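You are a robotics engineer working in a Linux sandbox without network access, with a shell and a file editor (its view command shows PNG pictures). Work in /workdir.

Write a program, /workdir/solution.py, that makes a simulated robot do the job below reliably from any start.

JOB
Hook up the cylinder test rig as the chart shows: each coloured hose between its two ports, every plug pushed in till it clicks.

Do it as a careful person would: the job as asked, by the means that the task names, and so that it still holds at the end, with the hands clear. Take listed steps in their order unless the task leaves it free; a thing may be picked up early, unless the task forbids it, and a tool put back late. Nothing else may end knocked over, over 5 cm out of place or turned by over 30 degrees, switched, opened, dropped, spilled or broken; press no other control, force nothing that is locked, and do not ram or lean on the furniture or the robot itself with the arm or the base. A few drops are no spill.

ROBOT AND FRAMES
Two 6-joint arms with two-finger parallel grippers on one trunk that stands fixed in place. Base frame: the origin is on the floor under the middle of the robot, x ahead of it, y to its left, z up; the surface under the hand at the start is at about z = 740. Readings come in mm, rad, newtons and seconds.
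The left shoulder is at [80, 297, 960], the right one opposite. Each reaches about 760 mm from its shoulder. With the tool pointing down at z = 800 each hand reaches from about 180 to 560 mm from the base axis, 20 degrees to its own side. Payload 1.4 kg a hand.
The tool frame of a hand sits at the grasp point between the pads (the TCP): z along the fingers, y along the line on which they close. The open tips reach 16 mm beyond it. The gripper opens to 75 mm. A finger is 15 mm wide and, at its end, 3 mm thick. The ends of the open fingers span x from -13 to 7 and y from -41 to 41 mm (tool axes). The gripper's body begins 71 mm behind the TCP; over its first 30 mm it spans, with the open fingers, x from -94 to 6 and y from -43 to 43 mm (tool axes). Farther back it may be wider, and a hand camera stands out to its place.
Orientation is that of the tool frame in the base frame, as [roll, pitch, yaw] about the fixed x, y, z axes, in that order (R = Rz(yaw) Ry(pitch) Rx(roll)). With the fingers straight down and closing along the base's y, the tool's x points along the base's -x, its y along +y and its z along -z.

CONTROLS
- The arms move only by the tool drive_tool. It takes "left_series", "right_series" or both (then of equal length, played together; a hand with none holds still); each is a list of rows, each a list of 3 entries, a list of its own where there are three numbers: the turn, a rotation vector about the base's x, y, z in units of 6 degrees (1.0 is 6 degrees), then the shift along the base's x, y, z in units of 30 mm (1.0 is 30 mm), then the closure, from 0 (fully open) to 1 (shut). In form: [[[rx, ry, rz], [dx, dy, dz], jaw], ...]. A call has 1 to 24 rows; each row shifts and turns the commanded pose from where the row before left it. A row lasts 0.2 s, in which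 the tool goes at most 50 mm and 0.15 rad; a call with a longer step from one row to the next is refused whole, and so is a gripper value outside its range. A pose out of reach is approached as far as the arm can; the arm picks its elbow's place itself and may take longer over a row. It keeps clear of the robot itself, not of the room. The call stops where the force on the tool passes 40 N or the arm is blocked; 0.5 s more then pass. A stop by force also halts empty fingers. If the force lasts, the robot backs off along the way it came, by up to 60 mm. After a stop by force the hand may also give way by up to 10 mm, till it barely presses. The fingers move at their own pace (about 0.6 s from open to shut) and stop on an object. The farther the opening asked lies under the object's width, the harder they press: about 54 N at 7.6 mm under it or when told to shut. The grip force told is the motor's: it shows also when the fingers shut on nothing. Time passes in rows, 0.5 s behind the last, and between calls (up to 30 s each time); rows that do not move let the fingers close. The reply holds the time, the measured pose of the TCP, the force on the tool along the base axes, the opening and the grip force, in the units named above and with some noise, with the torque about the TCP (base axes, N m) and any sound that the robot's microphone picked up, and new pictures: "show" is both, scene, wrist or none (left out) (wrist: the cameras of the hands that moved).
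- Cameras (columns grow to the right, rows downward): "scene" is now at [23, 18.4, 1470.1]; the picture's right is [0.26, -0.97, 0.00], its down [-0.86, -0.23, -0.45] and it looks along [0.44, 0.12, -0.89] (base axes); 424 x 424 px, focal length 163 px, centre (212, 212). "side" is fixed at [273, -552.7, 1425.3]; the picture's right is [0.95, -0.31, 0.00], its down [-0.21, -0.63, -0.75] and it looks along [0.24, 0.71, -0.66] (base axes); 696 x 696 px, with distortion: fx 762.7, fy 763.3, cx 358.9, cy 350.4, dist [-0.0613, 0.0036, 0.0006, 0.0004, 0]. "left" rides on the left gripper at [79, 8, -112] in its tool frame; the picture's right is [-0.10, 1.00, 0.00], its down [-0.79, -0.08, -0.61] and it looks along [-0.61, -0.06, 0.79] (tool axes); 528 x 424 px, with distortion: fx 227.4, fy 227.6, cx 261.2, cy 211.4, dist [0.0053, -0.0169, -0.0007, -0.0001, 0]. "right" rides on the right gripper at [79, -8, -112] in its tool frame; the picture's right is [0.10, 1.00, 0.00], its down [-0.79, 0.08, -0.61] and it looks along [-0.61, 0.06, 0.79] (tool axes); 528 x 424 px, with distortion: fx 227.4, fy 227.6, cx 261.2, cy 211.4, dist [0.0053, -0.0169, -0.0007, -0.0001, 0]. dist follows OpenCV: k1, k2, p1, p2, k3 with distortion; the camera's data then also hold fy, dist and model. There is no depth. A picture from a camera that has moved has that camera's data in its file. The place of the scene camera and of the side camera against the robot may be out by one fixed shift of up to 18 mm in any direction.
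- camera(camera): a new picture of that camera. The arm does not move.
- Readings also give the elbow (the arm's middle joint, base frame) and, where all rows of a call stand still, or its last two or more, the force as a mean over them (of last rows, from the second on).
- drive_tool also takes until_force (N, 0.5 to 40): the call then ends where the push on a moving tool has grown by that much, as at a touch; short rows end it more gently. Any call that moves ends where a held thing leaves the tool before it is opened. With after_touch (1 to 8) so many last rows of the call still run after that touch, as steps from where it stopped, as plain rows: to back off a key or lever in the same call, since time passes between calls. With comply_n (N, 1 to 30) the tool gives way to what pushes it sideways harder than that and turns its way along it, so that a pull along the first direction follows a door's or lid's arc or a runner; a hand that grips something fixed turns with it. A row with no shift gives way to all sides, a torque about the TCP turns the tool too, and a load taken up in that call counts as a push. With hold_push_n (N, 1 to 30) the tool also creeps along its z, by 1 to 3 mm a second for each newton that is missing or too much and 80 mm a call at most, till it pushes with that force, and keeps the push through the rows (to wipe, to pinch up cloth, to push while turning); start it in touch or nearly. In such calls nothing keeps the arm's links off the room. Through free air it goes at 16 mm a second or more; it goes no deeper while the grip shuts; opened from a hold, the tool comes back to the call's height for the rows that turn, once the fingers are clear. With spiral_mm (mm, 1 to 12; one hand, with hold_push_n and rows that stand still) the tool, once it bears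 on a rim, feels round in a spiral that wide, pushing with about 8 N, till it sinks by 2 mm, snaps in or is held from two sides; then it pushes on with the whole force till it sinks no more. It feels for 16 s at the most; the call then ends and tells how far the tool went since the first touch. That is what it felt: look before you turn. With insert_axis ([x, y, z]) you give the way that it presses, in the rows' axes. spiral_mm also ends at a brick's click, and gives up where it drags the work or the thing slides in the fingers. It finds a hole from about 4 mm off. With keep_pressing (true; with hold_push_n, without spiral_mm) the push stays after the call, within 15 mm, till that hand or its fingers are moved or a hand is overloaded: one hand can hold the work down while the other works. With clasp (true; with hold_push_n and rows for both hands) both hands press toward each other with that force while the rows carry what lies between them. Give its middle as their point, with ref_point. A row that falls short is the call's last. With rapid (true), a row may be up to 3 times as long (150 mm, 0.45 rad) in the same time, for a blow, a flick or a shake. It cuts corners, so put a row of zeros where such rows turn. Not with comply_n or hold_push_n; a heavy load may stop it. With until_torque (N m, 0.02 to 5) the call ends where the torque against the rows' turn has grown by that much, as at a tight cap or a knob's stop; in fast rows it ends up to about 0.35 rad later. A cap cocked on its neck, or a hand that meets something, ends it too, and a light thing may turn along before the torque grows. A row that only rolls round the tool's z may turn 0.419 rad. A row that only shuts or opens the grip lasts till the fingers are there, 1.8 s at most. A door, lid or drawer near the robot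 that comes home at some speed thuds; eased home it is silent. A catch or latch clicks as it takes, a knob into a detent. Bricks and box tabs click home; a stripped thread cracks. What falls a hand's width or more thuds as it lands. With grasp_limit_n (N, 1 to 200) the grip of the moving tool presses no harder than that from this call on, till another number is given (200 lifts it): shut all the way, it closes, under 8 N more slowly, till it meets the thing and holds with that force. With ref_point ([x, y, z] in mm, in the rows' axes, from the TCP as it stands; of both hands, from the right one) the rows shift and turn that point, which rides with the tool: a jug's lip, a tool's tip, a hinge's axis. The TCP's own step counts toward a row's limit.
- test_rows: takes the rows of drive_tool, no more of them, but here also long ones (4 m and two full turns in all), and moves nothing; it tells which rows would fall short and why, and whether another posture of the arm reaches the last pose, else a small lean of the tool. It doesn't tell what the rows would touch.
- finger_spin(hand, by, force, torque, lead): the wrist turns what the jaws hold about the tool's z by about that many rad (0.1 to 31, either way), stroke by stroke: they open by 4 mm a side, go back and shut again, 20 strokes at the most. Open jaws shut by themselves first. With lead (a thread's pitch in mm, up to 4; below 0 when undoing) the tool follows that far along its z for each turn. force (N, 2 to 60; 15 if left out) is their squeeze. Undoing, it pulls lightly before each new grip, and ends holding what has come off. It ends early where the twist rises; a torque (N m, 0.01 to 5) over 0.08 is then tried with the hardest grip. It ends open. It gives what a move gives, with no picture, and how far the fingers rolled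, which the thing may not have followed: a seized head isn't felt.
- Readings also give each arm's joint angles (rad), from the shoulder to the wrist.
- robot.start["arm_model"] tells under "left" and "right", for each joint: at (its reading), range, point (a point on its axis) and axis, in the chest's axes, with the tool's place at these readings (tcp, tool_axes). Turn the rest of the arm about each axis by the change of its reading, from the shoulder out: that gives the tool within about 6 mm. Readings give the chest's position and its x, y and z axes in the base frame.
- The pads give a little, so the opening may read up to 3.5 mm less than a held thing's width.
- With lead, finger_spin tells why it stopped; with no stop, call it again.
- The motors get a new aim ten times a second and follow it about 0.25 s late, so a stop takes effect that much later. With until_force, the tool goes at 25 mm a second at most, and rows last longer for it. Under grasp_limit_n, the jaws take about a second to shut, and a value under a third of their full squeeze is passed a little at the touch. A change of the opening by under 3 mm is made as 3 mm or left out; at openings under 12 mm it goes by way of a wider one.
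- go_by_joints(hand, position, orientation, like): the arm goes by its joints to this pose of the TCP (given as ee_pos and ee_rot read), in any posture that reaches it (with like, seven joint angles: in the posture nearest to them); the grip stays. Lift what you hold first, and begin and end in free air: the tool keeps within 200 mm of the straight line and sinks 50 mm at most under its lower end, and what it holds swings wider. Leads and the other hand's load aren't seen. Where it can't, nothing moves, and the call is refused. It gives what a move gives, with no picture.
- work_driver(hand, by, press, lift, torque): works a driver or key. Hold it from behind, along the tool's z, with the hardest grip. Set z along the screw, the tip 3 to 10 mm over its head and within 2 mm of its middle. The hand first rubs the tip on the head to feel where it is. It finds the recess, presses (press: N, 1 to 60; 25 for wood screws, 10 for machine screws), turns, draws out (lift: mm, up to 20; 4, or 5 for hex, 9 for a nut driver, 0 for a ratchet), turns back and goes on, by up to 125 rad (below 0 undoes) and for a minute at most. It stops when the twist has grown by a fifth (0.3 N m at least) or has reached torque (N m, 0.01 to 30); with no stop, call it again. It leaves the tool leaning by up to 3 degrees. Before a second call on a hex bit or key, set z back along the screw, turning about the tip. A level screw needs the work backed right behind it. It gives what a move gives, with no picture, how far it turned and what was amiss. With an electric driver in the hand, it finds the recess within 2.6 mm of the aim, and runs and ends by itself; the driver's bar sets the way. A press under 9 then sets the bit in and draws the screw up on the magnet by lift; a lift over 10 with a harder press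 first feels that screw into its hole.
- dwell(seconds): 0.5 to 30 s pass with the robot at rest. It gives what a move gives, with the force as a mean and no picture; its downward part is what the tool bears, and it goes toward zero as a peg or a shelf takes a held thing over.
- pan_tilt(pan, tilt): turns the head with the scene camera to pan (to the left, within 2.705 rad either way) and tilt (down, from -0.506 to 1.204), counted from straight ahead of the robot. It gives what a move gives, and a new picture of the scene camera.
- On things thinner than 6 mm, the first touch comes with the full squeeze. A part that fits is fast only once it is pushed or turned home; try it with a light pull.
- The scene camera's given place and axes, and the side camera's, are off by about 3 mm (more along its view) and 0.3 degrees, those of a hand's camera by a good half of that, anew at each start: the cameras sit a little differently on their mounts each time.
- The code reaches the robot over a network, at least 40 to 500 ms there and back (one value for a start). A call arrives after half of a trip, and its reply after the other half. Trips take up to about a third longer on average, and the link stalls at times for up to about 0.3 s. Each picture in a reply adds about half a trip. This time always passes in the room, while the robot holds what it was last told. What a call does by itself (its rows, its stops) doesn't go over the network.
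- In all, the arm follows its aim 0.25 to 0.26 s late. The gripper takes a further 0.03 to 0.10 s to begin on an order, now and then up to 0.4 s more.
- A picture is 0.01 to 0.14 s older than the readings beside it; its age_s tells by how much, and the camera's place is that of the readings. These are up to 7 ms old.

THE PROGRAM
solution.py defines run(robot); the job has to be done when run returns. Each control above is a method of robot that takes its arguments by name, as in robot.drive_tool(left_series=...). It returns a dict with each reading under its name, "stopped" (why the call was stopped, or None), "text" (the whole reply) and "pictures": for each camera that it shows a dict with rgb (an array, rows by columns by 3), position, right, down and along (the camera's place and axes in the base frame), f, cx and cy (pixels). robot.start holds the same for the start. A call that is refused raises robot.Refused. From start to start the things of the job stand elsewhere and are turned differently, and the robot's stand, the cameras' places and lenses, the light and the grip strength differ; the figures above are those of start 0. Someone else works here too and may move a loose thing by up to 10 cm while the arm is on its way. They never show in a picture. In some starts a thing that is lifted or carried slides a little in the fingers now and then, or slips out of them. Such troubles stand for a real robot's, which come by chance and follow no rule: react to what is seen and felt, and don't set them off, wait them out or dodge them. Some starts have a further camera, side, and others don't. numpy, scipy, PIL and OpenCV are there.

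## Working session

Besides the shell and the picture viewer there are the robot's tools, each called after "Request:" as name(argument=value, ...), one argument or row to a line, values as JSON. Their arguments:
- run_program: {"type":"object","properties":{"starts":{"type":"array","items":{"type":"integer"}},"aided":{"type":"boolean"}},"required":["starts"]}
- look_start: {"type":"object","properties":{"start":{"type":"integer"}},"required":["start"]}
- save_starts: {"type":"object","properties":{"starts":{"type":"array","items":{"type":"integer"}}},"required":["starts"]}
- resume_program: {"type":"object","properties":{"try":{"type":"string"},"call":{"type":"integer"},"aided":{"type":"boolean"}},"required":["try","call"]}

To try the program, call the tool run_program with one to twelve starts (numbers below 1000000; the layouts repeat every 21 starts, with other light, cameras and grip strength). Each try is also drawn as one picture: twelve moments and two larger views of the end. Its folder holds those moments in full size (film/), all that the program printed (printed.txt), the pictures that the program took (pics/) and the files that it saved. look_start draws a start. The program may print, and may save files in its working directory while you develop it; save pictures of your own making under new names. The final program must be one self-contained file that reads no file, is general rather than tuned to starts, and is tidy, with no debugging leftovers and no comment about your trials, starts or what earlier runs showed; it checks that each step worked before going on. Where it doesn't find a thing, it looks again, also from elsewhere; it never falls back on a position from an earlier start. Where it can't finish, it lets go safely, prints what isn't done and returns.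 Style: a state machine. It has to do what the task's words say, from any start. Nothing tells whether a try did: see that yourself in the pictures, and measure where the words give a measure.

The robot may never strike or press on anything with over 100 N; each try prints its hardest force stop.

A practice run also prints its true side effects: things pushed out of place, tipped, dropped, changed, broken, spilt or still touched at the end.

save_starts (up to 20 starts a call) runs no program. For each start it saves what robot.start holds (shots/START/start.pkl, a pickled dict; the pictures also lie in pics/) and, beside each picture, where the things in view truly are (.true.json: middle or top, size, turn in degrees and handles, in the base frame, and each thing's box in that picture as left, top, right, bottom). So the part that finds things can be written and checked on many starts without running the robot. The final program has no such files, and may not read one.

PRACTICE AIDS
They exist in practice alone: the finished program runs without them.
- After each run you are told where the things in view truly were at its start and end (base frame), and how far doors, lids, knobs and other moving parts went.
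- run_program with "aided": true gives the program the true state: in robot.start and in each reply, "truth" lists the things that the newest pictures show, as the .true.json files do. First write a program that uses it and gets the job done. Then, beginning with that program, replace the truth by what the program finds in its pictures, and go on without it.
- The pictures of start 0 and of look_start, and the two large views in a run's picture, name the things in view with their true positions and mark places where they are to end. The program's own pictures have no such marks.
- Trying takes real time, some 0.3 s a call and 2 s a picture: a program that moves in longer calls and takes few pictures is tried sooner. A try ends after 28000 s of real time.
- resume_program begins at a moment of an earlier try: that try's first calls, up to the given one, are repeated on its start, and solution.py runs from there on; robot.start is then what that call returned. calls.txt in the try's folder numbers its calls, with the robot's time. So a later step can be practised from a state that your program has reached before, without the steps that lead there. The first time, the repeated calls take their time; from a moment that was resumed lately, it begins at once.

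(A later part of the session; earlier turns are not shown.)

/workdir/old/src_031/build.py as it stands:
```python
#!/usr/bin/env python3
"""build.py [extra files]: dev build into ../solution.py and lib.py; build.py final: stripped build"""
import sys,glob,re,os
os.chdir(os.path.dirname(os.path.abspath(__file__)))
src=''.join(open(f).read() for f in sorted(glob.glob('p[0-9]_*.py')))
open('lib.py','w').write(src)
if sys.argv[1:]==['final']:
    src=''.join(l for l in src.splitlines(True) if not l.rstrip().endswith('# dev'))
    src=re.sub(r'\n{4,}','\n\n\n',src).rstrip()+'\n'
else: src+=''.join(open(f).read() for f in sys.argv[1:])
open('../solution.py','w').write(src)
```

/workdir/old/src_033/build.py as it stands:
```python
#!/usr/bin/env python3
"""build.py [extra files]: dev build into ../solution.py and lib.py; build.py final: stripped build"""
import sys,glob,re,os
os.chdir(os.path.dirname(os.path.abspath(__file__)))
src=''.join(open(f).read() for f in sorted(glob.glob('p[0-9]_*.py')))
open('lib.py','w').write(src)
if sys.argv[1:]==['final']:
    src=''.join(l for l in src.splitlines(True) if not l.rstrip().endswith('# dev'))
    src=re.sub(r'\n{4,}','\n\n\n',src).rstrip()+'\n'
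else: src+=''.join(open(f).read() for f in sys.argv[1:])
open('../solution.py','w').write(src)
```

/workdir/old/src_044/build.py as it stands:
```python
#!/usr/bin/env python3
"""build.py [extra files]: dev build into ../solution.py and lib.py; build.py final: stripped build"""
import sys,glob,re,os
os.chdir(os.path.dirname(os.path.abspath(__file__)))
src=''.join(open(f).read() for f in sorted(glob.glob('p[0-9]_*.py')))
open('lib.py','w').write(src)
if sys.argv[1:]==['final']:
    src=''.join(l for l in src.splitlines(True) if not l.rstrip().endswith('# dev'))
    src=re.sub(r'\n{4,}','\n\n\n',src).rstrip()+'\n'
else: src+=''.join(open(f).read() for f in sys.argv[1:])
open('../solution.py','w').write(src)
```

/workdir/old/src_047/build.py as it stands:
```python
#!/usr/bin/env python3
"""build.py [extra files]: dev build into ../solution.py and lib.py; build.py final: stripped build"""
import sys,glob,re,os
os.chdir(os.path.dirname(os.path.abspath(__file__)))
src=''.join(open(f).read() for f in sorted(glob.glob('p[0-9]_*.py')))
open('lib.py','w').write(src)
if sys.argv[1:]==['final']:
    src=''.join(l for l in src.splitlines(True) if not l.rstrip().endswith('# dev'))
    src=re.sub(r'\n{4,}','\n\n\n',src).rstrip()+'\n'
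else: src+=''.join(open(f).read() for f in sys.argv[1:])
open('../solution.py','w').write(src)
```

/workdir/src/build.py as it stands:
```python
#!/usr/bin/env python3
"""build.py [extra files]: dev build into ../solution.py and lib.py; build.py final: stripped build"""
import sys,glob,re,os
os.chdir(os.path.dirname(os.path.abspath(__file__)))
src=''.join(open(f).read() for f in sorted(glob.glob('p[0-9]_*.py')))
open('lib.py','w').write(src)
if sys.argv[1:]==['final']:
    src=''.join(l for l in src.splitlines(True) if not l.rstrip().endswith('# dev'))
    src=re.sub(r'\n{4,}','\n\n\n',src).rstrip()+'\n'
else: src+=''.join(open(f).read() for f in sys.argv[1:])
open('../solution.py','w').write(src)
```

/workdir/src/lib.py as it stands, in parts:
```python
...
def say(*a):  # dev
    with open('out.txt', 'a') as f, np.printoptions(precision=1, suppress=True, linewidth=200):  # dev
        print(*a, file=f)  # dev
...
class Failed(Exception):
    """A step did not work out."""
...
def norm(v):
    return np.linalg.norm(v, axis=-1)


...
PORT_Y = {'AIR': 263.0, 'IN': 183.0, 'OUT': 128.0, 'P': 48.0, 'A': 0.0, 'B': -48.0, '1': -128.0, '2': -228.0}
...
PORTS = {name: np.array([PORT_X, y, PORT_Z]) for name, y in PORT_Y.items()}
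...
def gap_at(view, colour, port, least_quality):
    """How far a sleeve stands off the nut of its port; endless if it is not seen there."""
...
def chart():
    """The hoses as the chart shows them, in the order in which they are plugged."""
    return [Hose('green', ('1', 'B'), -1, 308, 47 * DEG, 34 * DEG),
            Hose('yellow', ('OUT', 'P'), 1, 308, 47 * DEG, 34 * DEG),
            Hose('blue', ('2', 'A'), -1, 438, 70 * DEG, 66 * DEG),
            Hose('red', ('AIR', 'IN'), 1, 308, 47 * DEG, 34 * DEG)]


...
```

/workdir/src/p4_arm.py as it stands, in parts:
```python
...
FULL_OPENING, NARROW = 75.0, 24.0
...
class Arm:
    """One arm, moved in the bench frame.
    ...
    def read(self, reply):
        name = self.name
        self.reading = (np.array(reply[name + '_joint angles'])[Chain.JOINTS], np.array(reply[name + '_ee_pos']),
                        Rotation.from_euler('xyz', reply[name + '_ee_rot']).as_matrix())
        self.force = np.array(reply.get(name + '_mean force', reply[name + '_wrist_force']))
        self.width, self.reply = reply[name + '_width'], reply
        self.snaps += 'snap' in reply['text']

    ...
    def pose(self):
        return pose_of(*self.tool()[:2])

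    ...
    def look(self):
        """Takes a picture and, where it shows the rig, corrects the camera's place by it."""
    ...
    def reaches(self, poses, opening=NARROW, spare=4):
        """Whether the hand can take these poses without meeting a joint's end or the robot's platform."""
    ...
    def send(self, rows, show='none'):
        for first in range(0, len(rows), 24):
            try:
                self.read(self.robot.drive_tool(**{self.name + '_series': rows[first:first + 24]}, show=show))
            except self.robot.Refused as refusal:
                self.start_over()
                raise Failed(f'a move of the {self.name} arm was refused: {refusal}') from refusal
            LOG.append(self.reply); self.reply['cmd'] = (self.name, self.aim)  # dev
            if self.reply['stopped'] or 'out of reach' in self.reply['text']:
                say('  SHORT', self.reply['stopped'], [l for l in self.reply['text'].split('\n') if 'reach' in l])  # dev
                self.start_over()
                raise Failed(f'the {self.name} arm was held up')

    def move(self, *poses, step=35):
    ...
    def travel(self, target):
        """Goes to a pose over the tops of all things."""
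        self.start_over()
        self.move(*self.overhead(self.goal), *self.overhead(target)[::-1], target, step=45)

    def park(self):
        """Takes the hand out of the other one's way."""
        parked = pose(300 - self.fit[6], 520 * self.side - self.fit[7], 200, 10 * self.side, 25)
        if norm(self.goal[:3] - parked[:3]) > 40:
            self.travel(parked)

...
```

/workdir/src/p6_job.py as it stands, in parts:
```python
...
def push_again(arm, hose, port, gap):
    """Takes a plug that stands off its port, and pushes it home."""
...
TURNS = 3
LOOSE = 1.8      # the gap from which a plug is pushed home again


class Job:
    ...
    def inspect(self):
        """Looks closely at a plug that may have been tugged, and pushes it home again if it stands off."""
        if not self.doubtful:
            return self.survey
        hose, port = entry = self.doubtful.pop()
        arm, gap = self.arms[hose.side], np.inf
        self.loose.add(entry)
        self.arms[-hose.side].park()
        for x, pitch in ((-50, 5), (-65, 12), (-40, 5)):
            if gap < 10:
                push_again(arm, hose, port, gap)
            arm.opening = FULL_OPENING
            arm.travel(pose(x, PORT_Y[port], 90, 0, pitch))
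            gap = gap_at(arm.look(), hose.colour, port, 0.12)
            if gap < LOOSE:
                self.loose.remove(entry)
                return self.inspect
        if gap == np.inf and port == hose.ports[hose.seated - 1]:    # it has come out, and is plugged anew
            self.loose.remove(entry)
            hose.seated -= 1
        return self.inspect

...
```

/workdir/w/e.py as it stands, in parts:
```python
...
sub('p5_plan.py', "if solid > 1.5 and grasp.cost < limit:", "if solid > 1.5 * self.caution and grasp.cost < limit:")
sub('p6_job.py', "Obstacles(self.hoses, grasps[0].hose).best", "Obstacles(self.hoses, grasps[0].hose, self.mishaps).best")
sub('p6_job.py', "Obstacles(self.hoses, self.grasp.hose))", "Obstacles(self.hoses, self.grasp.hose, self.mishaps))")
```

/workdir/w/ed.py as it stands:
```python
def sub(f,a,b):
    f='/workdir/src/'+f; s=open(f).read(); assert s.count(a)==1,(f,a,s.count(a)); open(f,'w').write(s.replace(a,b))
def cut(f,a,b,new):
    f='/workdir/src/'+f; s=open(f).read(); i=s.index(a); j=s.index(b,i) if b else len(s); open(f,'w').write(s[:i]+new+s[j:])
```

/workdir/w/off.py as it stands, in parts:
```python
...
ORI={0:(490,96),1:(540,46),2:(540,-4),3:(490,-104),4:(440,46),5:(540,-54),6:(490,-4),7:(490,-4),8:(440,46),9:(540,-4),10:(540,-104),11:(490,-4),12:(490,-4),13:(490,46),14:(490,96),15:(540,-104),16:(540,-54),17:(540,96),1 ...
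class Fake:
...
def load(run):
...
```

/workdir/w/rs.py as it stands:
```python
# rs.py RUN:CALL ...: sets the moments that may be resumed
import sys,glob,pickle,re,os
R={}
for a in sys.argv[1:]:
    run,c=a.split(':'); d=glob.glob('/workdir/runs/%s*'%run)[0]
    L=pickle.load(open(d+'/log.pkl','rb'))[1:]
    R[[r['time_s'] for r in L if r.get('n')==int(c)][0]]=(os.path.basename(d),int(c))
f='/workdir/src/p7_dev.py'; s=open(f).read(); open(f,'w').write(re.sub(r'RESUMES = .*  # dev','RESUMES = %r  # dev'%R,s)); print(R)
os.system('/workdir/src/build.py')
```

```bash
cd /workdir/runs; ls 048_start697552/pics/*.png | tail -14 | xargs -n1 basename | tr '\n' ' '; tail -42 048_start697552/calls.txt | tr '\n' ';'; python3 - <<'E'
import cv2,glob,numpy as np
f=sorted(glob.glob('048_start697552/pics/*.png'),key=lambda s:int(s.split('/')[-1].split('_')[0]))
ims=[]
for x in f[-8:-2]:
    im=cv2.imread(x)[::-1,::-1].copy(); cv2.putText(im,x.split('/')[-1],(5,20),0,.6,(0,0,255),2); ims.append(im)
cv2.imwrite('/workdir/w/v.png',np.vstack([np.hstack(ims[:3]),np.hstack(ims[3:])]))
E
```

```text
467_left.png 469_right.png 472_left.png 487_left.png 506_left.png 508_left.png 510_left.png 512_left.png 515_left.png 519_right.png 521_right.png 523_right.png 525_right.png 527_left.png 437 767.5 s drive_tool;438 768.8 s drive_tool;439 769.8 s drive_tool;440 770.8 s drive_tool;441 771.9 s drive_tool;442 773.0 s drive_tool;443 774.1 s drive_tool;444 775.5 s drive_tool;445 776.9 s drive_tool;446 778.4 s drive_tool;447 779.8 s drive_tool;448 781.2 s drive_tool;449 782.7 s drive_tool;450 784.1 s drive_tool;451 785.5 s drive_tool;452 787.6 s drive_tool;453 789.0 s drive_tool;454 791.2 s drive_tool;455 793.2 s drive_tool;456 794.2 s drive_tool;457 797.3 s drive_tool;458 798.3 s drive_tool;459 801.3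 s drive_tool;460 802.3 s drive_tool;461 805.4 s drive_tool;462 806.4 s drive_tool;463 809.1 s drive_tool;464 810.1 s drive_tool;465 814.3 s drive_tool;466 818.1 s drive_tool;467 821.0 s drive_tool;468 822.0 s drive_tool;469 825.0 s drive_tool;470 826.1 s drive_tool;471 829.3 s drive_tool;472 830.3 s drive_tool;473 832.8 s drive_tool;474 833.8 s drive_tool;475 836.7 s drive_tool;476 837.7 s drive_tool;477 840.5 s drive_tool;478 843.0 s drive_tool;
```

View /workdir/w/v.png

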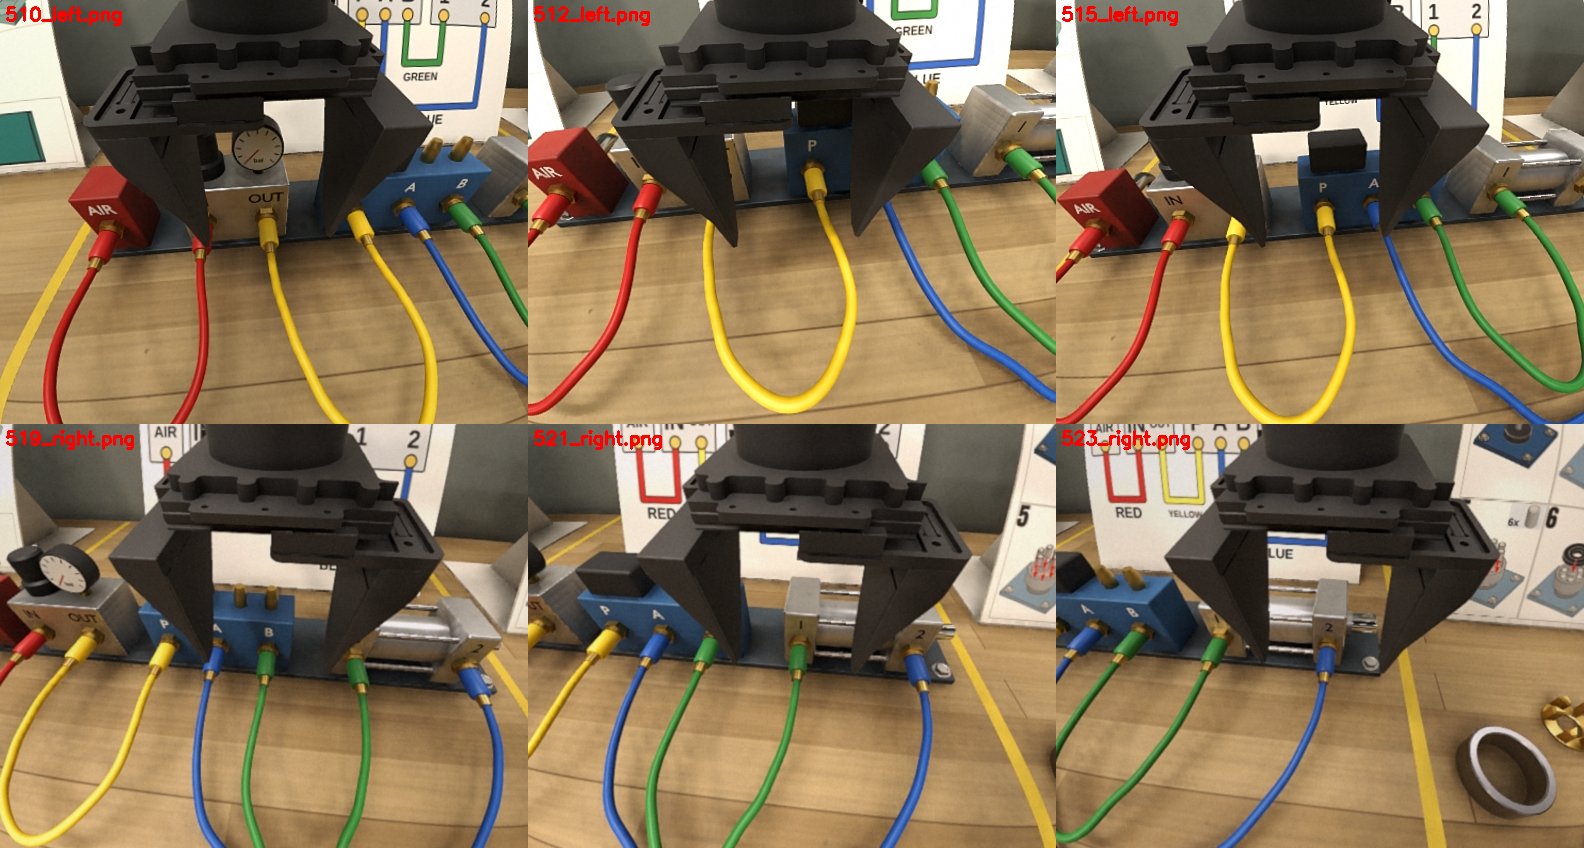

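```bash
cd /workdir; cat > solution.py <<'E'
def run(robot):
    print(robot.start.get('stopped'))
    print(robot.start['text'][:1500])
E
```

```text
(no output)
```

Request:
resume_program(
  try="048_start697552",
  call=466,
)

```text
start 697552: the program ran to its end; ended at 818 s after 0 calls; force stops 1, the hardest at 40 N; side effects: none; picture: runs/049_start697552/film.png
truly, at the start (base frame, mm): red air hose middle [415.0, 126.0, 746.0]; red hose plug middle [452.0, 278.0, 747.0], turned 166.0 degrees; red hose plug middle [369.0, -23.0, 748.0], turned -1.0 degrees; yellow air hose middle [481.0, -8.0, 744.0]; yellow hose plug middle [487.0, 148.0, 747.0], turned -2.0 degrees; yellow hose plug middle [475.0, -164.0, 747.0], turned 177.0 degrees; green air hose middle [295.0, -94.0, 744.0]; green hose plug middle [326.0, 59.0, 747.0], turned 166.0 degrees; green hose plug middle [265.0, -247.0, 747.0], turned -11.0 degrees; blue air hose middle [408.0, 2.0, 744.0]; blue hose plug middle [381.0, 221.0, 747.0], turned -172.0 degrees; blue hose plug middle [439.0, -217.0, 747.0], turned 7.0 degrees; teal mailer right inner wall middle [383.0, 356.0, 741.0], turned to 0.0 degrees (shut 90.0, open 0.0); teal mailer right wall top middle [383.0, 385.0, 741.0], turned to 0.0 degrees (shut 90.0, open 0.0); steel tyre middle [453.0, -420.0, 752.0], turned -90.0 degrees; teal mailer right front ear middle [301.0, 420.0, 741.0], turned to -0.0 degrees (shut 90.0, open 0.0)
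truly, at the end (base frame, mm): red air hose middle [435.0, 166.0, 779.0]; red hose plug middle [519.0, 210.0, 782.0], turned -89.0 degrees; red hose plug middle [519.0, 130.0, 782.0], turned -91.0 degrees; yellow air hose middle [434.0, 29.0, 781.0]; yellow hose plug middle [519.0, 75.0, 782.0], turned 86.0 degrees; yellow hose plug middle [519.0, -5.0, 782.0], turned -107.0 degrees; green air hose middle [435.0, -136.0, 774.0]; green hose plug middle [519.0, -101.0, 782.0], turned 95.0 degrees; green hose plug middle [519.0, -181.0, 782.0], turned 86.0 degrees; blue air hose middle [415.0, -162.0, 762.0]; blue hose plug middle [519.0, -53.0, 782.0], turned 96.0 degrees; blue hose plug middle [519.0, -281.0, 782.0], turned 77.0 degrees; teal mailer front wall middle [300.0, 535.0, 741.0], turned to 0.0 degrees (shut 90.0, open 0.0); teal mailer middle [383.0, 535.0, 741.0], turned -90.0 degrees; teal mailer right front ear middle [301.0, 420.0, 741.0], turned to -0.0 degrees (shut 90.0, open 0.0); teal mailer left front ear middle [301.0, 650.0, 741.0], turned to -0.0 degrees (shut 90.0, open 0.0)
truly, parts that move: teal mailer right inner wall turns from 90 (shut) to 0 (open) degrees: 0 at the start, 0 to 0 on the way, 0 at the end; teal mailer right wall top turns from 90 (shut) to 0 (open) degrees: 0 at the start, 0 to 0 on the way, 0 at the end; teal mailer right front ear turns from 90 (shut) to 0 (open) degrees: -0 at the start, -0 to -0 on the way, -0 at the end; teal mailer front wall turns from 90 (shut) to 0 (open) degrees: 0 at the start, 0 to 0 on the way, 0 at the end; teal mailer left front ear turns from 90 (shut) to 0 (open) degrees: -0 at the start, -0 to -0 on the way, -0 at the end; teal mailer right outer wall turns from 90 (shut) to 0 (open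) degrees: -0 at the start, -0 to -0 on the way, -0 at the end; teal mailer right back ear turns from 90 (shut) to 0 (open) degrees: 0 at the start, 0 to 0 on the way, 0 at the end
None
time_s: 818.1
left_ee_pos: [308.6, 538.8, 946.6]
left_ee_rot: [3.056, 0.471, -3.001]
left_wrist_force: [-1.7, -1.2, -1.5]
left_ft_torque: [0.04, -0.03, 0.04]
left_width: 75.1
left_grip_force: 0.0
left_joint angles: [-0.796, 0.03, 0.0, 1.951, 0.728, 1.361, -0.588]
left_elbow: [79.1, 320.1, 1224.0]
right_ee_pos: [491.2, -52.8, 855.7]
right_ee_rot: [-3.093, 0.131, -3.117]
right_wrist_force: [4.3, 3.4, -1.2]
right_ft_torque: [0.0, -0.06, -0.05]
right_width: 74.5
right_grip_force: 0.0
right_joint angles: [0.515, 1.182, 0.0, 0.473, 1.395, 1.676, 0.487]
right_elbow: [289.9, -170.2, 1060.0]
right hand out of reach, approached as far as the arm can: row 15 (row 15: the arm can't take that pose from this posture; short by 4.0 mm and 0.017 rad)
right joints allow a turn about the tool's z of: [1.571, -0.175]
chest position: [0.0, 0.1, 960.1]
chest axes: [[1.0, 0.0, 0.0], [0.0, 1.0, 0.0], [0.0, 0.0, 1.0]]
head pan, tilt: [-0.066, 1.052]
stops so far: 2, the hardest at 40 N
```

```bash
cd /workdir; cp old/final_048.py solution.py
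```

```text
(no output)
```

```bash
cd /workdir/w; cat off.py | head -30; cat iv.py; for s in 231017 231018 231010 231002 231003; do grep -B3 -E "^   gap (A|P)" ../runs/047_start$s/out.txt | grep -E "move|gap" | tail -4 | cut -c1-170; done
```

```text
import sys; sys.path.insert(0,'/workdir/src')
from lib import *
import lib, glob
np.set_printoptions(precision=1,suppress=True,linewidth=190)
ORI={0:(490,96),1:(540,46),2:(540,-4),3:(490,-104),4:(440,46),5:(540,-54),6:(490,-4),7:(490,-4),8:(440,46),9:(540,-4),10:(540,-104),11:(490,-4),12:(490,-4),13:(490,46),14:(490,96),15:(540,-104),16:(540,-54),17:(540,96),18:(540,96),19:(490,-54),20:(440,-54)}
class Fake:
    def __init__(s,st): s.start=st
def load(run):
    D=glob.glob('/workdir/runs/'+run)[0]; log=pickle.load(open(D+'/log.pkl','rb')); pics=[f for f in sorted(glob.glob(D+'/pics/*_left.png')+glob.glob(D+'/pics/*_right.png'),key=lambda f:int(f.split('/')[-1].split('_')[0]))][2:]; rb=Fake(log[0]); arms={h:Arm(rb,h) for h in ('left','right')}; out=[]
    k=-1
    for r in log[1:]:
        k+='shot' in r or 'view' in r
        if 'view' in r:
            d=r['view']; a=arms[d['h']]; a.read(r); a.fit=d['fit']; rgb=r['pictures'][a.name]['rgb'] if 'pictures' in r else cv2.imread(pics[k])[...,::-1].copy()
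            v=View(rgb,a.lens,d['place'],d['axes'],a.free_of_hand(rgb.shape[:2])); v.__dict__.update(d); v.reading=a.reading; v.reply=r; v.arm=a; v.width=a.width; out.append(v)
    return arms,out
def grid(ims,cols,f='v.png'):
    ims=list(ims)
    while len(ims)%cols: ims.append(np.zeros_like(ims[0]))
    cv2.imwrite(f,np.vstack([np.hstack(ims[i:i+cols]) for i in range(0,len(ims),cols)]))
from off import *; import os
D=glob.glob('/workdir/runs/%s*'%sys.argv[1])[0]; log=pickle.load(open(D+'/log.pkl','rb')); arms={h:Arm(Fake(log[0]),h) for h in ('left','right')}
pics=sorted((f for f in glob.glob(D+'/pics/*_left.png')+glob.glob(D+'/pics/*_right.png') if not os.path.basename(f).startswith('000')),key=lambda f:int(f.split('/')[-1].split('_')[0]))
R=[r for r in log[1:] if 'shot' in r]; pics=pics[-len(R):]; ims=[]; lib.say=lambda *a:None
COL={p:h.colour for h in chart() for p in h.ports}; OUT=[]
for r,f in zip(R,pics):
    d=r.get('view')
    if not d or r[d['h']+'_width']<60 or d['tcp'][2]>100 or d['tcp'][0]<-75: continue
    a=arms[d['h']]; a.read(r); a.fit=d['fit']; rgb=cv2.imread(f)[...,::-1].copy(); v=View(rgb,a.lens,d['place'],d['axes'],a.free_of_hand(rgb.shape[:2])); v.drift=0
    port=min(PORT_Y,key=lambda p:abs(PORT_Y[p]-d['tcp'][1])); OUT.append((v,port))
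    c=v.pixels(PORTS[port]-[11,0,0]).astype(int); k=4; im=cv2.resize(rgb[c[1]-35:c[1]+35,c[0]-25:c[0]+25,::-1],None,fx=k,fy=k,interpolation=cv2.INTER_CUBIC)
    for p in sleeve_outline(v,np.r_[PORTS[port]-[11,0,0],0,0],24)[1]: cv2.circle(im,tuple(((p-c+[25.5,35.5])*k).astype(int).tolist()),1,(255,255,255),-1)
    cv2.putText(im,'%s %.1f'%(port,gap_at(v,COL[port],port,.12)),(3,14),0,.5,(255,255,255)); ims.append(im)
if __name__=='__main__': grid(ims[int(sys.argv[2]):] if len(sys.argv)>2 else ims,8)
   gap P 0.3 [0.  0.1] q 0.42 all [0.3 4.2 0.9 4.2 6.9 2.6] drift [ 0.  1. -1.]
left move [-234.6  427.2  200.    10.    25.     0. ] err [ 0.3  0.5 -3.3  0.2 -0.2  0.4] F [-1.8 -1.7 -1.5] w 75.1
right move [-50.   0.  90.   0.   5.   0.] err [-52.2 -48.9 -13.    0.4   2.    0.8] F [-5.1 -3.2 -0.1] w 74.5
   gap A -0.4 [-0.  0.] q 0.45 all [-0.4  4.5 -0.4  4.5  7.3  2. ] drift [ 0.1 -1.5 -0.1]
   gap P -0.1 [-0.4  0.1] q 0.48 all [-0.1  4.8 -0.   4.8  7.8  2.8] drift [ 0.5  0.2 -0.1]
left move [-230.5  419.9  200.    10.    25.     0. ] err [-2.4  2.2 -1.8  0.3 -0.3  0.6] F [-2.1 -2.3 -0.4] w 74.8
right move [-50.   0.  90.   0.   5.   0.] err [-53.  -52.7 -13.4   0.5   2.2   1.1] F [-4.3 -4.1  0.5] w 75.0
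   gap A -0.1 [-0.   0.1] q 0.49 all [-0.2  4.9 -0.1  4.9  8.1  2.9] drift [-0.3  0.2  0.2]
   gap P 1.5 [0.5 0.1] q 0.63 all [1.5 6.2 1.5 6.3 1.6 6.3] drift [ 0.7  1.5 -1.1]
left move [-228.4  635.3  200.    10.    25.     0. ] err [ 1.4  2.  -3.4  0.   0.1  0.4] F [-1.5 -1.7 -1. ] w 74.9
right move [-50.   0.  90.   0.   5.   0.] err [ 5.4 -0.9  2.   0.4  1.4 -0.1] F [-4.2 -2.2 -0.5] w 74.6
   gap A 0.4 [0.2 0. ] q 0.67 all [0.4 6.7 0.5 6.6 9.4 3. ] drift [-0.6 -1.3 -0.5]
   gap P 0.9 [-0.1  0.1] q 0.65 all [0.9 6.5 1.  6.4 2.8 5.3] drift [ 0.9  1.5 -2.2]
left move [-238.   523.2  200.    10.    25.     0. ] err [-5.5  0.7 -2.5  0.3 -0.5  0.5] F [-2.  -1.5 -0.6] w 75.0
right move [-50.   0.  90.   0.   5.   0.] err [ 0.4 -2.5  1.4 -0.1  1.6  0.6] F [-3.4 -3.6 -0.9] w 75.0
   gap A -2.4 [0.9 0.1] q 0.60 all [-2.4  6.   4.6  3.1  5.   3. ] drift [-1.5 -2.9 -2. ]
   gap P -3.0 [-1.3  0.1] q 0.69 all [-3.   6.9 -2.4  6.6  3.9  4. ] drift [ 0.8  4.4 -1.2]
left move [-179.1  621.5  200.    10.    25.     0. ] err [-1.4  4.8  0.9  0.5 -0.5  0.7] F [-2.6 -1.4 -1.6] w 74.7
right move [-50.   0.  90.   0.   5.   0.] err [ 8.  -1.4  3.3 -0.1  1.4 -0.1] F [-3.9 -0.5 -0.3] w 74.9
   gap A -0.1 [-0.1  0. ] q 0.58 all [-0.1  5.8 -0.1  5.7  8.3  2.7] drift [-0.9 -1.1 -0.2]
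```

```bash
cd /workdir/w; cat > lk.py <<'E'
from off import *
C=[(-50,90,5),(-65,90,12),(-80,90,5),(-80,85,12),(-60,90,20),(-75,90,20),(-90,85,12),(-70,90,28),(-90,85,20)]
print(C)
for run in ('047_start231017','047_start231018','047_start231010','047_start231005','047_start231002','047_start231004','044_start84020','047_start231000'):
    log=pickle.load(open('/workdir/runs/'+run+'/log.pkl','rb')); arms={h:Arm(Fake(log[0]),h) for h in ('left','right')}
    for r in log[1:]:
        if 'view' in r: arms[r['view']['h']].fit=r['view']['fit']
    out=''
    for h in chart():
        a=arms['left' if h.side>0 else 'right']
        for p in h.ports:
            ok=a.reaches(np.array([pose(x,PORT_Y[p],z,0,pi) for x,z,pi in C]),FULL_OPENING)
            if not ok.all(): out+=' %s:%s'%(p,''.join('.x'[int(not o)] for o in ok))
    print(ORI[int(run.split('start')[1])%21],out)
E
python3 lk.py
```

```text
[(-50, 90, 5), (-65, 90, 12), (-80, 90, 5), (-80, 85, 12), (-60, 90, 20), (-75, 90, 20), (-90, 85, 12), (-70, 90, 28), (-90, 85, 20)]
(540, 96)  1:x........ B:xxxx..... A:xxxxxxx.x
(540, 96)  1:x........ B:xxxx..... A:xxxxxxx.x
(540, -104)  OUT:x........ P:xxxxx.x..
(540, -54)  P:x.x...... A:x........
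(540, -4)  P:x........ A:x........
(440, 46) 
(440, -54) 
(490, 96)  B:x........ A:xxxx.....
```

```bash
cd /workdir/src; cat > e4.py <<'E'
def SCRIPT(job):
    C = [(-50, 90, 5), (-65, 90, 12), (-85, 80, 8), (-60, 90, 20), (-80, 80, 18), (-100, 75, 12)]
    for port in PORT_Y:
        hose = next(h for h in job.hoses if port in h.ports)
        side = 1 if PORT_Y[port] + job.arms[1].fit[7] > 0 else -1
        arm = job.arms[side]; job.arms[-side].park(); out = ''
        for x, z, pitch in C:
            at = pose(x, PORT_Y[port], z, 0, pitch)
            if not arm.reaches(at, FULL_OPENING): out += ' |         -          '; continue
            arm.opening = FULL_OPENING
            arm.travel(at); v = arm.look()
            out += ' | %5.1f e%3d d%4.1f%5.1f' % (gap_at(v, hose.colour, port, 0.12), v.edges, *v.drift[:2])
        say('RES %3s %s' % (port, arm.name[0]), out)
    return None
E
cd ../w; for s in 231018 231003 231002; do grep STATE ../runs/047_start$s/out.txt | grep -A1 "STATE plug" | tail -1; done
```

```text
STATE inspect call 663 cpu 87 t 1268 01:41:59
STATE inspect call 416 cpu 36 t 762 01:34:50
STATE inspect call 411 cpu 35 t 804 01:36:00
```

```bash
cd /workdir/w; python3 rs.py 047_start231018:663 047_start231003:416 047_start231002:411; ../src/build.py e4.py; grep -n "SCRIPT" ../solution.py
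```

```text
{1268.3: ('047_start231018', 663), 762.1: ('047_start231003', 416), 803.7: ('047_start231002', 411)}
1672:SCRIPT = None  # dev
1714:        if SCRIPT: state = SCRIPT(job)  # dev
1726:def SCRIPT(job):
```

Request:
resume_program(
  try="047_start231003",
  call=416,
)

```text
start 231003: the program ran to its end; ended at 945 s after 98 calls; force stops 0; side effects: none; picture: runs/050_start231003/film.png
truly, at the start (base frame, mm): red air hose middle [296.0, 5.0, 744.0]; red hose plug middle [245.0, 153.0, 747.0], turned 13.0 degrees; red hose plug middle [348.0, -142.0, 747.0], turned 16.0 degrees; yellow air hose middle [403.0, -181.0, 747.0]; yellow hose plug middle [332.0, -42.0, 748.0], turned -154.0 degrees; yellow hose plug middle [455.0, -327.0, 747.0], turned 19.0 degrees; green air hose middle [256.0, -189.0, 744.0]; green hose plug middle [220.0, -37.0, 747.0], turned -169.0 degrees; green hose plug middle [292.0, -341.0, 747.0], turned 13.0 degrees; blue air hose middle [409.0, -147.0, 744.0]; blue hose plug middle [461.0, 68.0, 747.0], turned -16.0 degrees; blue hose plug middle [358.0, -362.0, 747.0], turned -26.0 degrees; teal mailer right inner wall middle [333.0, 306.0, 741.0], turned to 0.0 degrees (shut 90.0, open 0.0); teal mailer right wall top middle [333.0, 335.0, 741.0], turned to 0.0 degrees (shut 90.0, open 0.0); steel tyre middle [403.0, -470.0, 752.0], turned -90.0 degrees; teal mailer right outer wall middle [333.0, 365.0, 741.0], turned to -0.0 degrees (shut 90.0, open 0.0)
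truly, at the end (base frame, mm): red air hose middle [385.0, 126.0, 775.0]; red hose plug middle [469.0, 160.0, 782.0], turned -94.0 degrees; red hose plug middle [469.0, 80.0, 782.0], turned 87.0 degrees; yellow air hose middle [385.0, -17.0, 777.0]; yellow hose plug middle [469.0, 25.0, 782.0], turned -90.0 degrees; yellow hose plug middle [469.0, -55.0, 781.0], turned -90.0 degrees; green air hose middle [385.0, -186.0, 773.0]; green hose plug middle [469.0, -151.0, 782.0], turned 94.0 degrees; green hose plug middle [469.0, -231.0, 782.0], turned 47.0 degrees; blue air hose middle [366.0, -212.0, 762.0]; blue hose plug middle [469.0, -103.0, 782.0], turned 105.0 degrees; blue hose plug middle [469.0, -331.0, 782.0], turned -82.0 degrees; steel tyre middle [403.0, -470.0, 752.0], turned -90.0 degrees; teal mailer middle [333.0, 485.0, 741.0], turned -90.0 degrees; teal mailer front wall middle [250.0, 485.0, 741.0], turned to 0.0 degrees (shut 90.0, open 0.0); teal mailer left outer wall middle [333.0, 605.0, 741.0], turned to -0.0 degrees (shut 90.0, open 0.0)
truly, parts that move: teal mailer right inner wall turns from 90 (shut) to 0 (open) degrees: 0 at the start, 0 to 0 on the way, 0 at the end; teal mailer right wall top turns from 90 (shut) to 0 (open) degrees: 0 at the start, 0 to 0 on the way, 0 at the end; teal mailer right outer wall turns from 90 (shut) to 0 (open) degrees: -0 at the start, -0 to -0 on the way, -0 at the end; teal mailer front wall turns from 90 (shut) to 0 (open) degrees: 0 at the start, 0 to 0 on the way, 0 at the end; teal mailer left outer wall turns from 90 (shut) to 0 (open) degrees: -0 at the start, -0 to -0 on the way, -0 at the end; teal mailer left front ear turns from 90 (shut) to 0 (open) degrees: -0 at the start, -0 to -0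 on the way, -0 at the end; teal mailer right front ear turns from 90 (shut) to 0 (open) degrees: -0 at the start, -0 to -0 on the way, -0 at the end; teal mailer right back ear turns from 90 (shut) to 0 (open) degrees: 0 at the start, 0 to 0 on the way, 0 at the end
```

Request:
resume_program(
  try="047_start231002",
  call=411,
)

```text
start 231002: the program ran to its end; ended at 990 s after 94 calls; force stops 0; side effects: none; picture: runs/051_start231002/film.png
truly, at the start (base frame, mm): red air hose middle [464.0, 155.0, 746.0]; red hose plug middle [419.0, 305.0, 747.0], turned -166.0 degrees; red hose plug middle [517.0, 8.0, 748.0], turned 40.0 degrees; yellow air hose middle [500.0, 66.0, 746.0]; yellow hose plug middle [501.0, 222.0, 748.0], turned 0.0 degrees; yellow hose plug middle [510.0, -90.0, 748.0], turned -177.0 degrees; green air hose middle [359.0, -126.0, 744.0]; green hose plug middle [342.0, 29.0, 747.0], turned -176.0 degrees; green hose plug middle [376.0, -281.0, 747.0], turned 6.0 degrees; blue air hose middle [472.0, -25.0, 744.0]; blue hose plug middle [426.0, 191.0, 747.0], turned 9.0 degrees; blue hose plug middle [519.0, -241.0, 747.0], turned 10.0 degrees; steel tyre middle [453.0, -370.0, 752.0], turned -90.0 degrees; flanged inner race middle [398.0, -450.0, 758.0], turned -90.0 degrees; teal mailer right inner wall middle [383.0, 406.0, 741.0], turned to 0.0 degrees (shut 90.0, open 0.0)
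truly, at the end (base frame, mm): red air hose middle [435.0, 226.0, 774.0]; red hose plug middle [519.0, 260.0, 782.0], turned -95.0 degrees; red hose plug middle [519.0, 180.0, 782.0], turned 77.0 degrees; yellow air hose middle [435.0, 89.0, 774.0]; yellow hose plug middle [519.0, 125.0, 782.0], turned 92.0 degrees; yellow hose plug middle [519.0, 45.0, 782.0], turned 87.0 degrees; green air hose middle [435.0, -85.0, 773.0]; green hose plug middle [519.0, -51.0, 782.0], turned 97.0 degrees; green hose plug middle [519.0, -131.0, 782.0], turned -82.0 degrees; blue air hose middle [416.0, -112.0, 764.0]; blue hose plug middle [519.0, -3.0, 782.0], turned 88.0 degrees; blue hose plug middle [519.0, -231.0, 782.0], turned -87.0 degrees; steel tyre middle [453.0, -370.0, 752.0], turned -90.0 degrees; teal mailer right front ear middle [301.0, 470.0, 741.0], turned to -0.0 degrees (shut 90.0, open 0.0); teal mailer front wall middle [300.0, 585.0, 741.0], turned to 0.0 degrees (shut 90.0, open 0.0); teal mailer right outer wall middle [383.0, 465.0, 741.0], turned to -0.0 degrees (shut 90.0, open 0.0)
truly, parts that move: teal mailer right inner wall turns from 90 (shut) to 0 (open) degrees: 0 at the start, 0 to 0 on the way, 0 at the end; teal mailer right front ear turns from 90 (shut) to 0 (open) degrees: -0 at the start, -0 to -0 on the way, -0 at the end; teal mailer front wall turns from 90 (shut) to 0 (open) degrees: 0 at the start, 0 to 0 on the way, 0 at the end; teal mailer right outer wall turns from 90 (shut) to 0 (open) degrees: -0 at the start, -0 to -0 on the way, -0 at the end; teal mailer right wall top turns from 90 (shut) to 0 (open) degrees: 0 at the start, 0 to 0 on the way, 0 at the end; teal mailer right back ear turns from 90 (shut) to 0 (open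) degrees: 0 at the start, 0 to 0 on the way, 0 at the end
```

```bash
cd /workdir; grep -h -E "^RES|SHORT|Error" runs/05[01]*/out.txt
```

```text
RES AIR l  |   0.5 e196 d-0.8  0.1 |   0.5 e176 d-0.5  1.1 |   0.1 e160 d-0.4  0.8 |   0.1 e226 d-0.1 -0.3 |   1.2 e209 d 0.1 -0.0 |  -4.0 e194 d-0.3 -0.2
RES  IN l  |  -1.2 e188 d 0.3  0.7 |   1.0 e159 d-1.5  1.4 |   0.4 e160 d 0.6 -0.2 |   0.6 e224 d-0.7 -0.7 |  -0.8 e204 d-0.5 -0.7 |  -1.8 e126 d-2.7 -1.9
RES OUT l  |   0.8 e237 d 0.9  1.6 |   0.9 e254 d 1.0  1.1 |   1.1 e219 d 0.4  0.3 |   1.0 e281 d-0.1  0.3 |   1.1 e255 d 0.1 -0.3 |   1.0 e223 d 0.1 -0.6
RES   P r  |   0.3 e239 d-0.4 -1.8 |   1.0 e280 d-0.4 -1.5 |   1.1 e230 d-0.6 -0.3 |   0.7 e292 d-0.4 -1.2 |   1.1 e265 d-0.5  0.1 |   0.7 e201 d-0.7  0.0
RES   A r  |  -0.1 e217 d-0.9 -1.0 |   0.0 e270 d-0.5 -0.7 |  -0.8 e195 d-1.8  0.4 |   0.1 e285 d-0.2 -0.8 |  -0.7 e221 d-1.8  0.7 |  -1.0 e182 d-1.2 -0.1
RES   B r  |   0.9 e227 d-0.6  0.4 |   1.1 e253 d-0.3 -0.2 |   1.0 e213 d-0.7  0.3 |   1.1 e272 d-0.4  0.2 |   1.5 e248 d-0.1  0.1 |   1.5 e226 d-0.5  0.6
RES   1 r  |  -0.2 e199 d-0.1 -0.3 |   1.1 e222 d-0.4 -0.7 |   0.1 e182 d-0.2 -0.5 |   0.2 e207 d-0.2 -0.6 |   0.2 e218 d-0.2 -0.1 |  -0.3 e171 d-0.3 -0.3
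RES   2 r  |  -0.5 e177 d 0.5  0.1 |  -0.3 e179 d 0.8  0.0 |  -0.5 e 94 d-1.5 -0.5 |  -0.3 e198 d 0.9  0.1 |  -0.5 e169 d 1.3  0.1 |  -0.5 e145 d 1.1 -0.3
RES AIR l  |   0.9 e179 d-0.3 -0.2 |   1.1 e225 d-0.2 -0.4 |   0.5 e160 d-0.2  0.6 |   1.3 e191 d-0.1  1.2 |   1.3 e184 d 0.0  0.5 |   1.9 e190 d-0.1 -0.0
RES  IN l  |  -1.2 e141 d-1.5 -0.6 |   1.1 e171 d-1.6  0.6 |   1.5 e170 d 0.0 -0.6 |   1.5 e221 d-0.3 -0.8 |   0.9 e209 d-0.0 -0.8 |   1.7 e171 d 0.5 -0.6
RES OUT l  |   0.7 e212 d 0.3  1.2 |   0.7 e262 d 0.4  0.8 |   0.5 e222 d-0.0  0.0 |   0.7 e253 d-0.6  0.6 |  -1.2 e149 d-0.8  1.3 |   0.5 e225 d 0.4 -0.1
RES   P l  |         -           |   1.2 e276 d 0.3  0.6 |   1.1 e244 d-0.1  1.0 |   1.1 e309 d 0.2  0.7 |   1.1 e249 d-0.5  0.8 |   1.0 e249 d-0.4  0.0
RES   A r  |         -           |  -0.5 e275 d-0.2 -2.6 |  -1.9 e186 d-2.2 -0.5 |  -0.5 e289 d-0.2 -1.2 |  -2.1 e224 d-1.0 -0.4 |  -1.6 e184 d-1.9 -1.0
RES   B r  |   0.6 e224 d-0.2 -1.9 |   1.0 e258 d 0.1 -1.3 |   1.3 e215 d-0.7  0.2 |   1.2 e275 d 0.2 -0.7 |  -0.2 e209 d-2.4  1.1 |  -0.1 e195 d-2.4  1.1
RES   1 r  |  -0.2 e187 d-0.4 -0.1 |   0.1 e221 d-0.1 -1.0 |   0.2 e184 d-0.7 -0.3 |   0.5 e229 d-0.6  0.4 |   0.1 e217 d-0.7 -0.0 |   0.1 e178 d-0.5  0.4
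RES   2 r  |  -0.3 e184 d 0.4  1.0 |  -0.3 e176 d 0.7  0.4 |  -0.4 e119 d-1.2  0.9 |  -0.3 e185 d 1.2  1.3 |  -0.4 e173 d 1.4  0.8 |  -0.9 e143 d 1.1  0.4
```

```bash
cd /workdir/runs; python3 - <<'E'
import glob,re,numpy as np
for f in sorted(glob.glob('04[47]_*/out.txt')):
    st=''
    for l in open(f):
        if l.startswith('STATE'): st=l.split()[1]
        m=re.match(r'(\w+) move \[(.*?)\] err \[(.*?)\] F \[(.*?)\]',l)
        if m:
            e=np.array(m[3].split(),float)
            if np.linalg.norm(e[:3])>13 or np.abs(e[3:]).max()>6: print(f.split('/')[0][9:],st,re.sub(' +',' ',l.strip())[:130])
E
```

```text
126004 drag left move [-147.3 206.6 46.5 80.8 17. 0. ] err [12.9 -2.4 0.6 -0.6 -0.6 -2.7] F [ 1.3 1.6 -0.5] w 4.7
126008 drag left move [-117.1 232.9 47.2 68.9 17. 0. ] err [14.8 -5.2 -0.7 -0.3 -0.7 -3.6] F [ 1.7 0.7 -1.6] w 4.0
42020 drag right move [-118. -99.7 46.7 -66.4 17. 0. ] err [15.5 8.4 -1.6 0.3 -0.6 3.6] F [ 2.9 -0.8 -1.4] w 3.5
84004 drag left move [-118.3 98.3 46.5 23.4 17. 0. ] err [-13.6 2.1 -2.5 0.5 -2.9 2.3] F [-0.4 -2.4 -0.9] w 4.3
84008 drag left move [-117.1 232.9 47.4 68.9 17. 0. ] err [13.1 -6.8 1.4 -0.4 -0.7 -3.4] F [ 0.1 0.4 -2. ] w 2.7
231000 inspect right move [-50. 0. 90. 0. 5. 0.] err [-25.4 -31.9 -4.9 0.3 1.3 0.5] F [0.1 0.6 1.6] w 75.0
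231001 inspect right move [-50. 0. 90. 0. 5. 0.] err [-20.4 -24.9 -4.3 0.2 1.6 0.5] F [-4.6 -3.9 0.4] w 75.0
231001 inspect right move [-65. -48. 90. 0. 12. 0.] err [-17.9 -15.4 -25.4 -0.8 -4.5 -3.9] F [ 1.3 -0.3 1. ] w 75.0
231005 inspect left move [-50. 48. 90. 0. 5. 0.] err [-26.7 17.7 -4.2 0.4 -0.1 -0. ] F [-0.2 0.6 1.4] w 74.8
231009 inspect right move [-50. 0. 90. 0. 5. 0.] err [-13. -10.5 -3.2 -0.2 1.7 0.2] F [-4.9 -3. 0.2] w 74.5
231010 inspect left move [-50. 48. 90. 0. 5. 0.] err [-45.6 35.7 -10. 0.4 0.1 0.1] F [-3.2 2.4 0.4] w 74.9
231014 inspect right move [-50. 0. 90. 0. 5. 0.] err [-18.5 -24.2 -3.6 0.3 2. 1.1] F [-3.5 -4.7 -0.8] w 74.9
231017 drag left move [-119.2 100.1 46.9 20.9 17. 0. ] err [-17.7 2. -5.4 0.7 -4.3 2.3] F [-3.5 -0.6 -0.1] w 3.8
231017 drag left move [-118.7 99.2 18.9 36.9 17. 0. ] err [-13.3 -2.2 -3.3 -0.8 -3.4 1.6] F [-4.9 0.5 1.5] w 3.8
231017 inspect right move [-50. 0. 90. 0. 5. 0.] err [-52.2 -48.9 -13. 0.4 2. 0.8] F [-5.1 -3.2 -0.1] w 74.5
231017 inspect right move [-50. -48. 90. 0. 5. 0.] err [-38.3 -30.6 -7.7 -0.1 0.1 0.2] F [-4.8 -3.6 -0.2] w 74.5
231018 plug right move [-61.1 -2.5 51.1 0. 33. 6. ] err [17.3 4.8 -1.1 0.5 3.3 1.4] F [11.2 5.4 -4.9] w 13.4
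231018 inspect right move [-50. 0. 90. 0. 5. 0.] err [-53. -52.7 -13.4 0.5 2.2 1.1] F [-4.3 -4.1 0.5] w 75.0
231018 inspect right move [-50. -48. 90. 0. 5. 0.] err [-41.7 -32.5 -9.7 -0.3 0.2 0.2] F [-3.7 -3.4 0.5] w 75.0
```

```bash
cd /workdir/w; python3 - <<'E'
from ed import *
import os; os.chdir('/workdir/src')
def rep(f,a,b):
    s=open(f).read(); assert s.count(a)==1,(f,a,s.count(a)); open(f,'w').write(s.replace(a,b))
rep('p6_job.py','''        arm, gap = self.arms[hose.side], np.inf
        self.loose.add(entry)
        self.arms[-hose.side].park()
        for x, pitch in ((-50, 5), (-65, 12), (-40, 5)):
            if gap < 10:
                push_again(arm, hose, port, gap)
            arm.opening = FULL_OPENING
            arm.travel(pose(x, PORT_Y[port], 90, 0, pitch))
''','''        self.loose.add(entry)
        arm = min(self.arms.values(), key=lambda arm: norm(PORTS[port] + arm.fit[6:9] - arm.chain.points[0]))
        self.arms[-arm.side].park()
        places = np.array([pose(x, PORT_Y[port], 90, 0, pitch) for x, pitch in CLOSE_LOOKS])
        gap = np.inf
        for place in places[arm.reaches(places, FULL_OPENING)][:3]:
            if gap < 10:
                push_again(arm, hose, port, gap)
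            arm.opening = FULL_OPENING
            arm.travel(place)
''')
rep('p6_job.py','''LOOSE = 1.8      # the gap from which a plug is pushed home again
''','''LOOSE = 2.0      # the gap from which a plug is pushed home again
CLOSE_LOOKS = ((-65, 12), (-60, 20), (-60, 16), (-70, 24), (-70, 28))    # at a port: the hand's X and its pitch
''')
rep('p4_arm.py','''                raise Failed(f'the {self.name} arm was held up')
''','''                raise Failed(self.reply['stopped'] or f'a pose is out of reach of the {self.name} arm')
''')
E
cd ..; grep -n "SHORT" -B2 -A3 src/p4_arm.py; grep -rh "^  SHORT" runs/047*/out.txt | head -3 | cut -c1-200
```

```text
178-            LOG.append(self.reply); self.reply['cmd'] = (self.name, self.aim)  # dev
179-            if self.reply['stopped'] or 'out of reach' in self.reply['text']:
180:                say('  SHORT', self.reply['stopped'], [l for l in self.reply['text'].split('\n') if 'reach' in l])  # dev
181-                self.start_over()
182-                raise Failed(self.reply['stopped'] or f'a pose is out of reach of the {self.name} arm')
183-
  SHORT stopped in row 4 (left hand): the arm was blocked; the commanded pose is now the measured one []
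  SHORT stopped in row 6 (right hand): the held thing left the tool; the commanded pose is now the measured one []
  SHORT stopped in row 4 (right hand): the force on the tool passed its limit at 55 N (the readings are from after the stop); the commanded pose is now the measured one []
```

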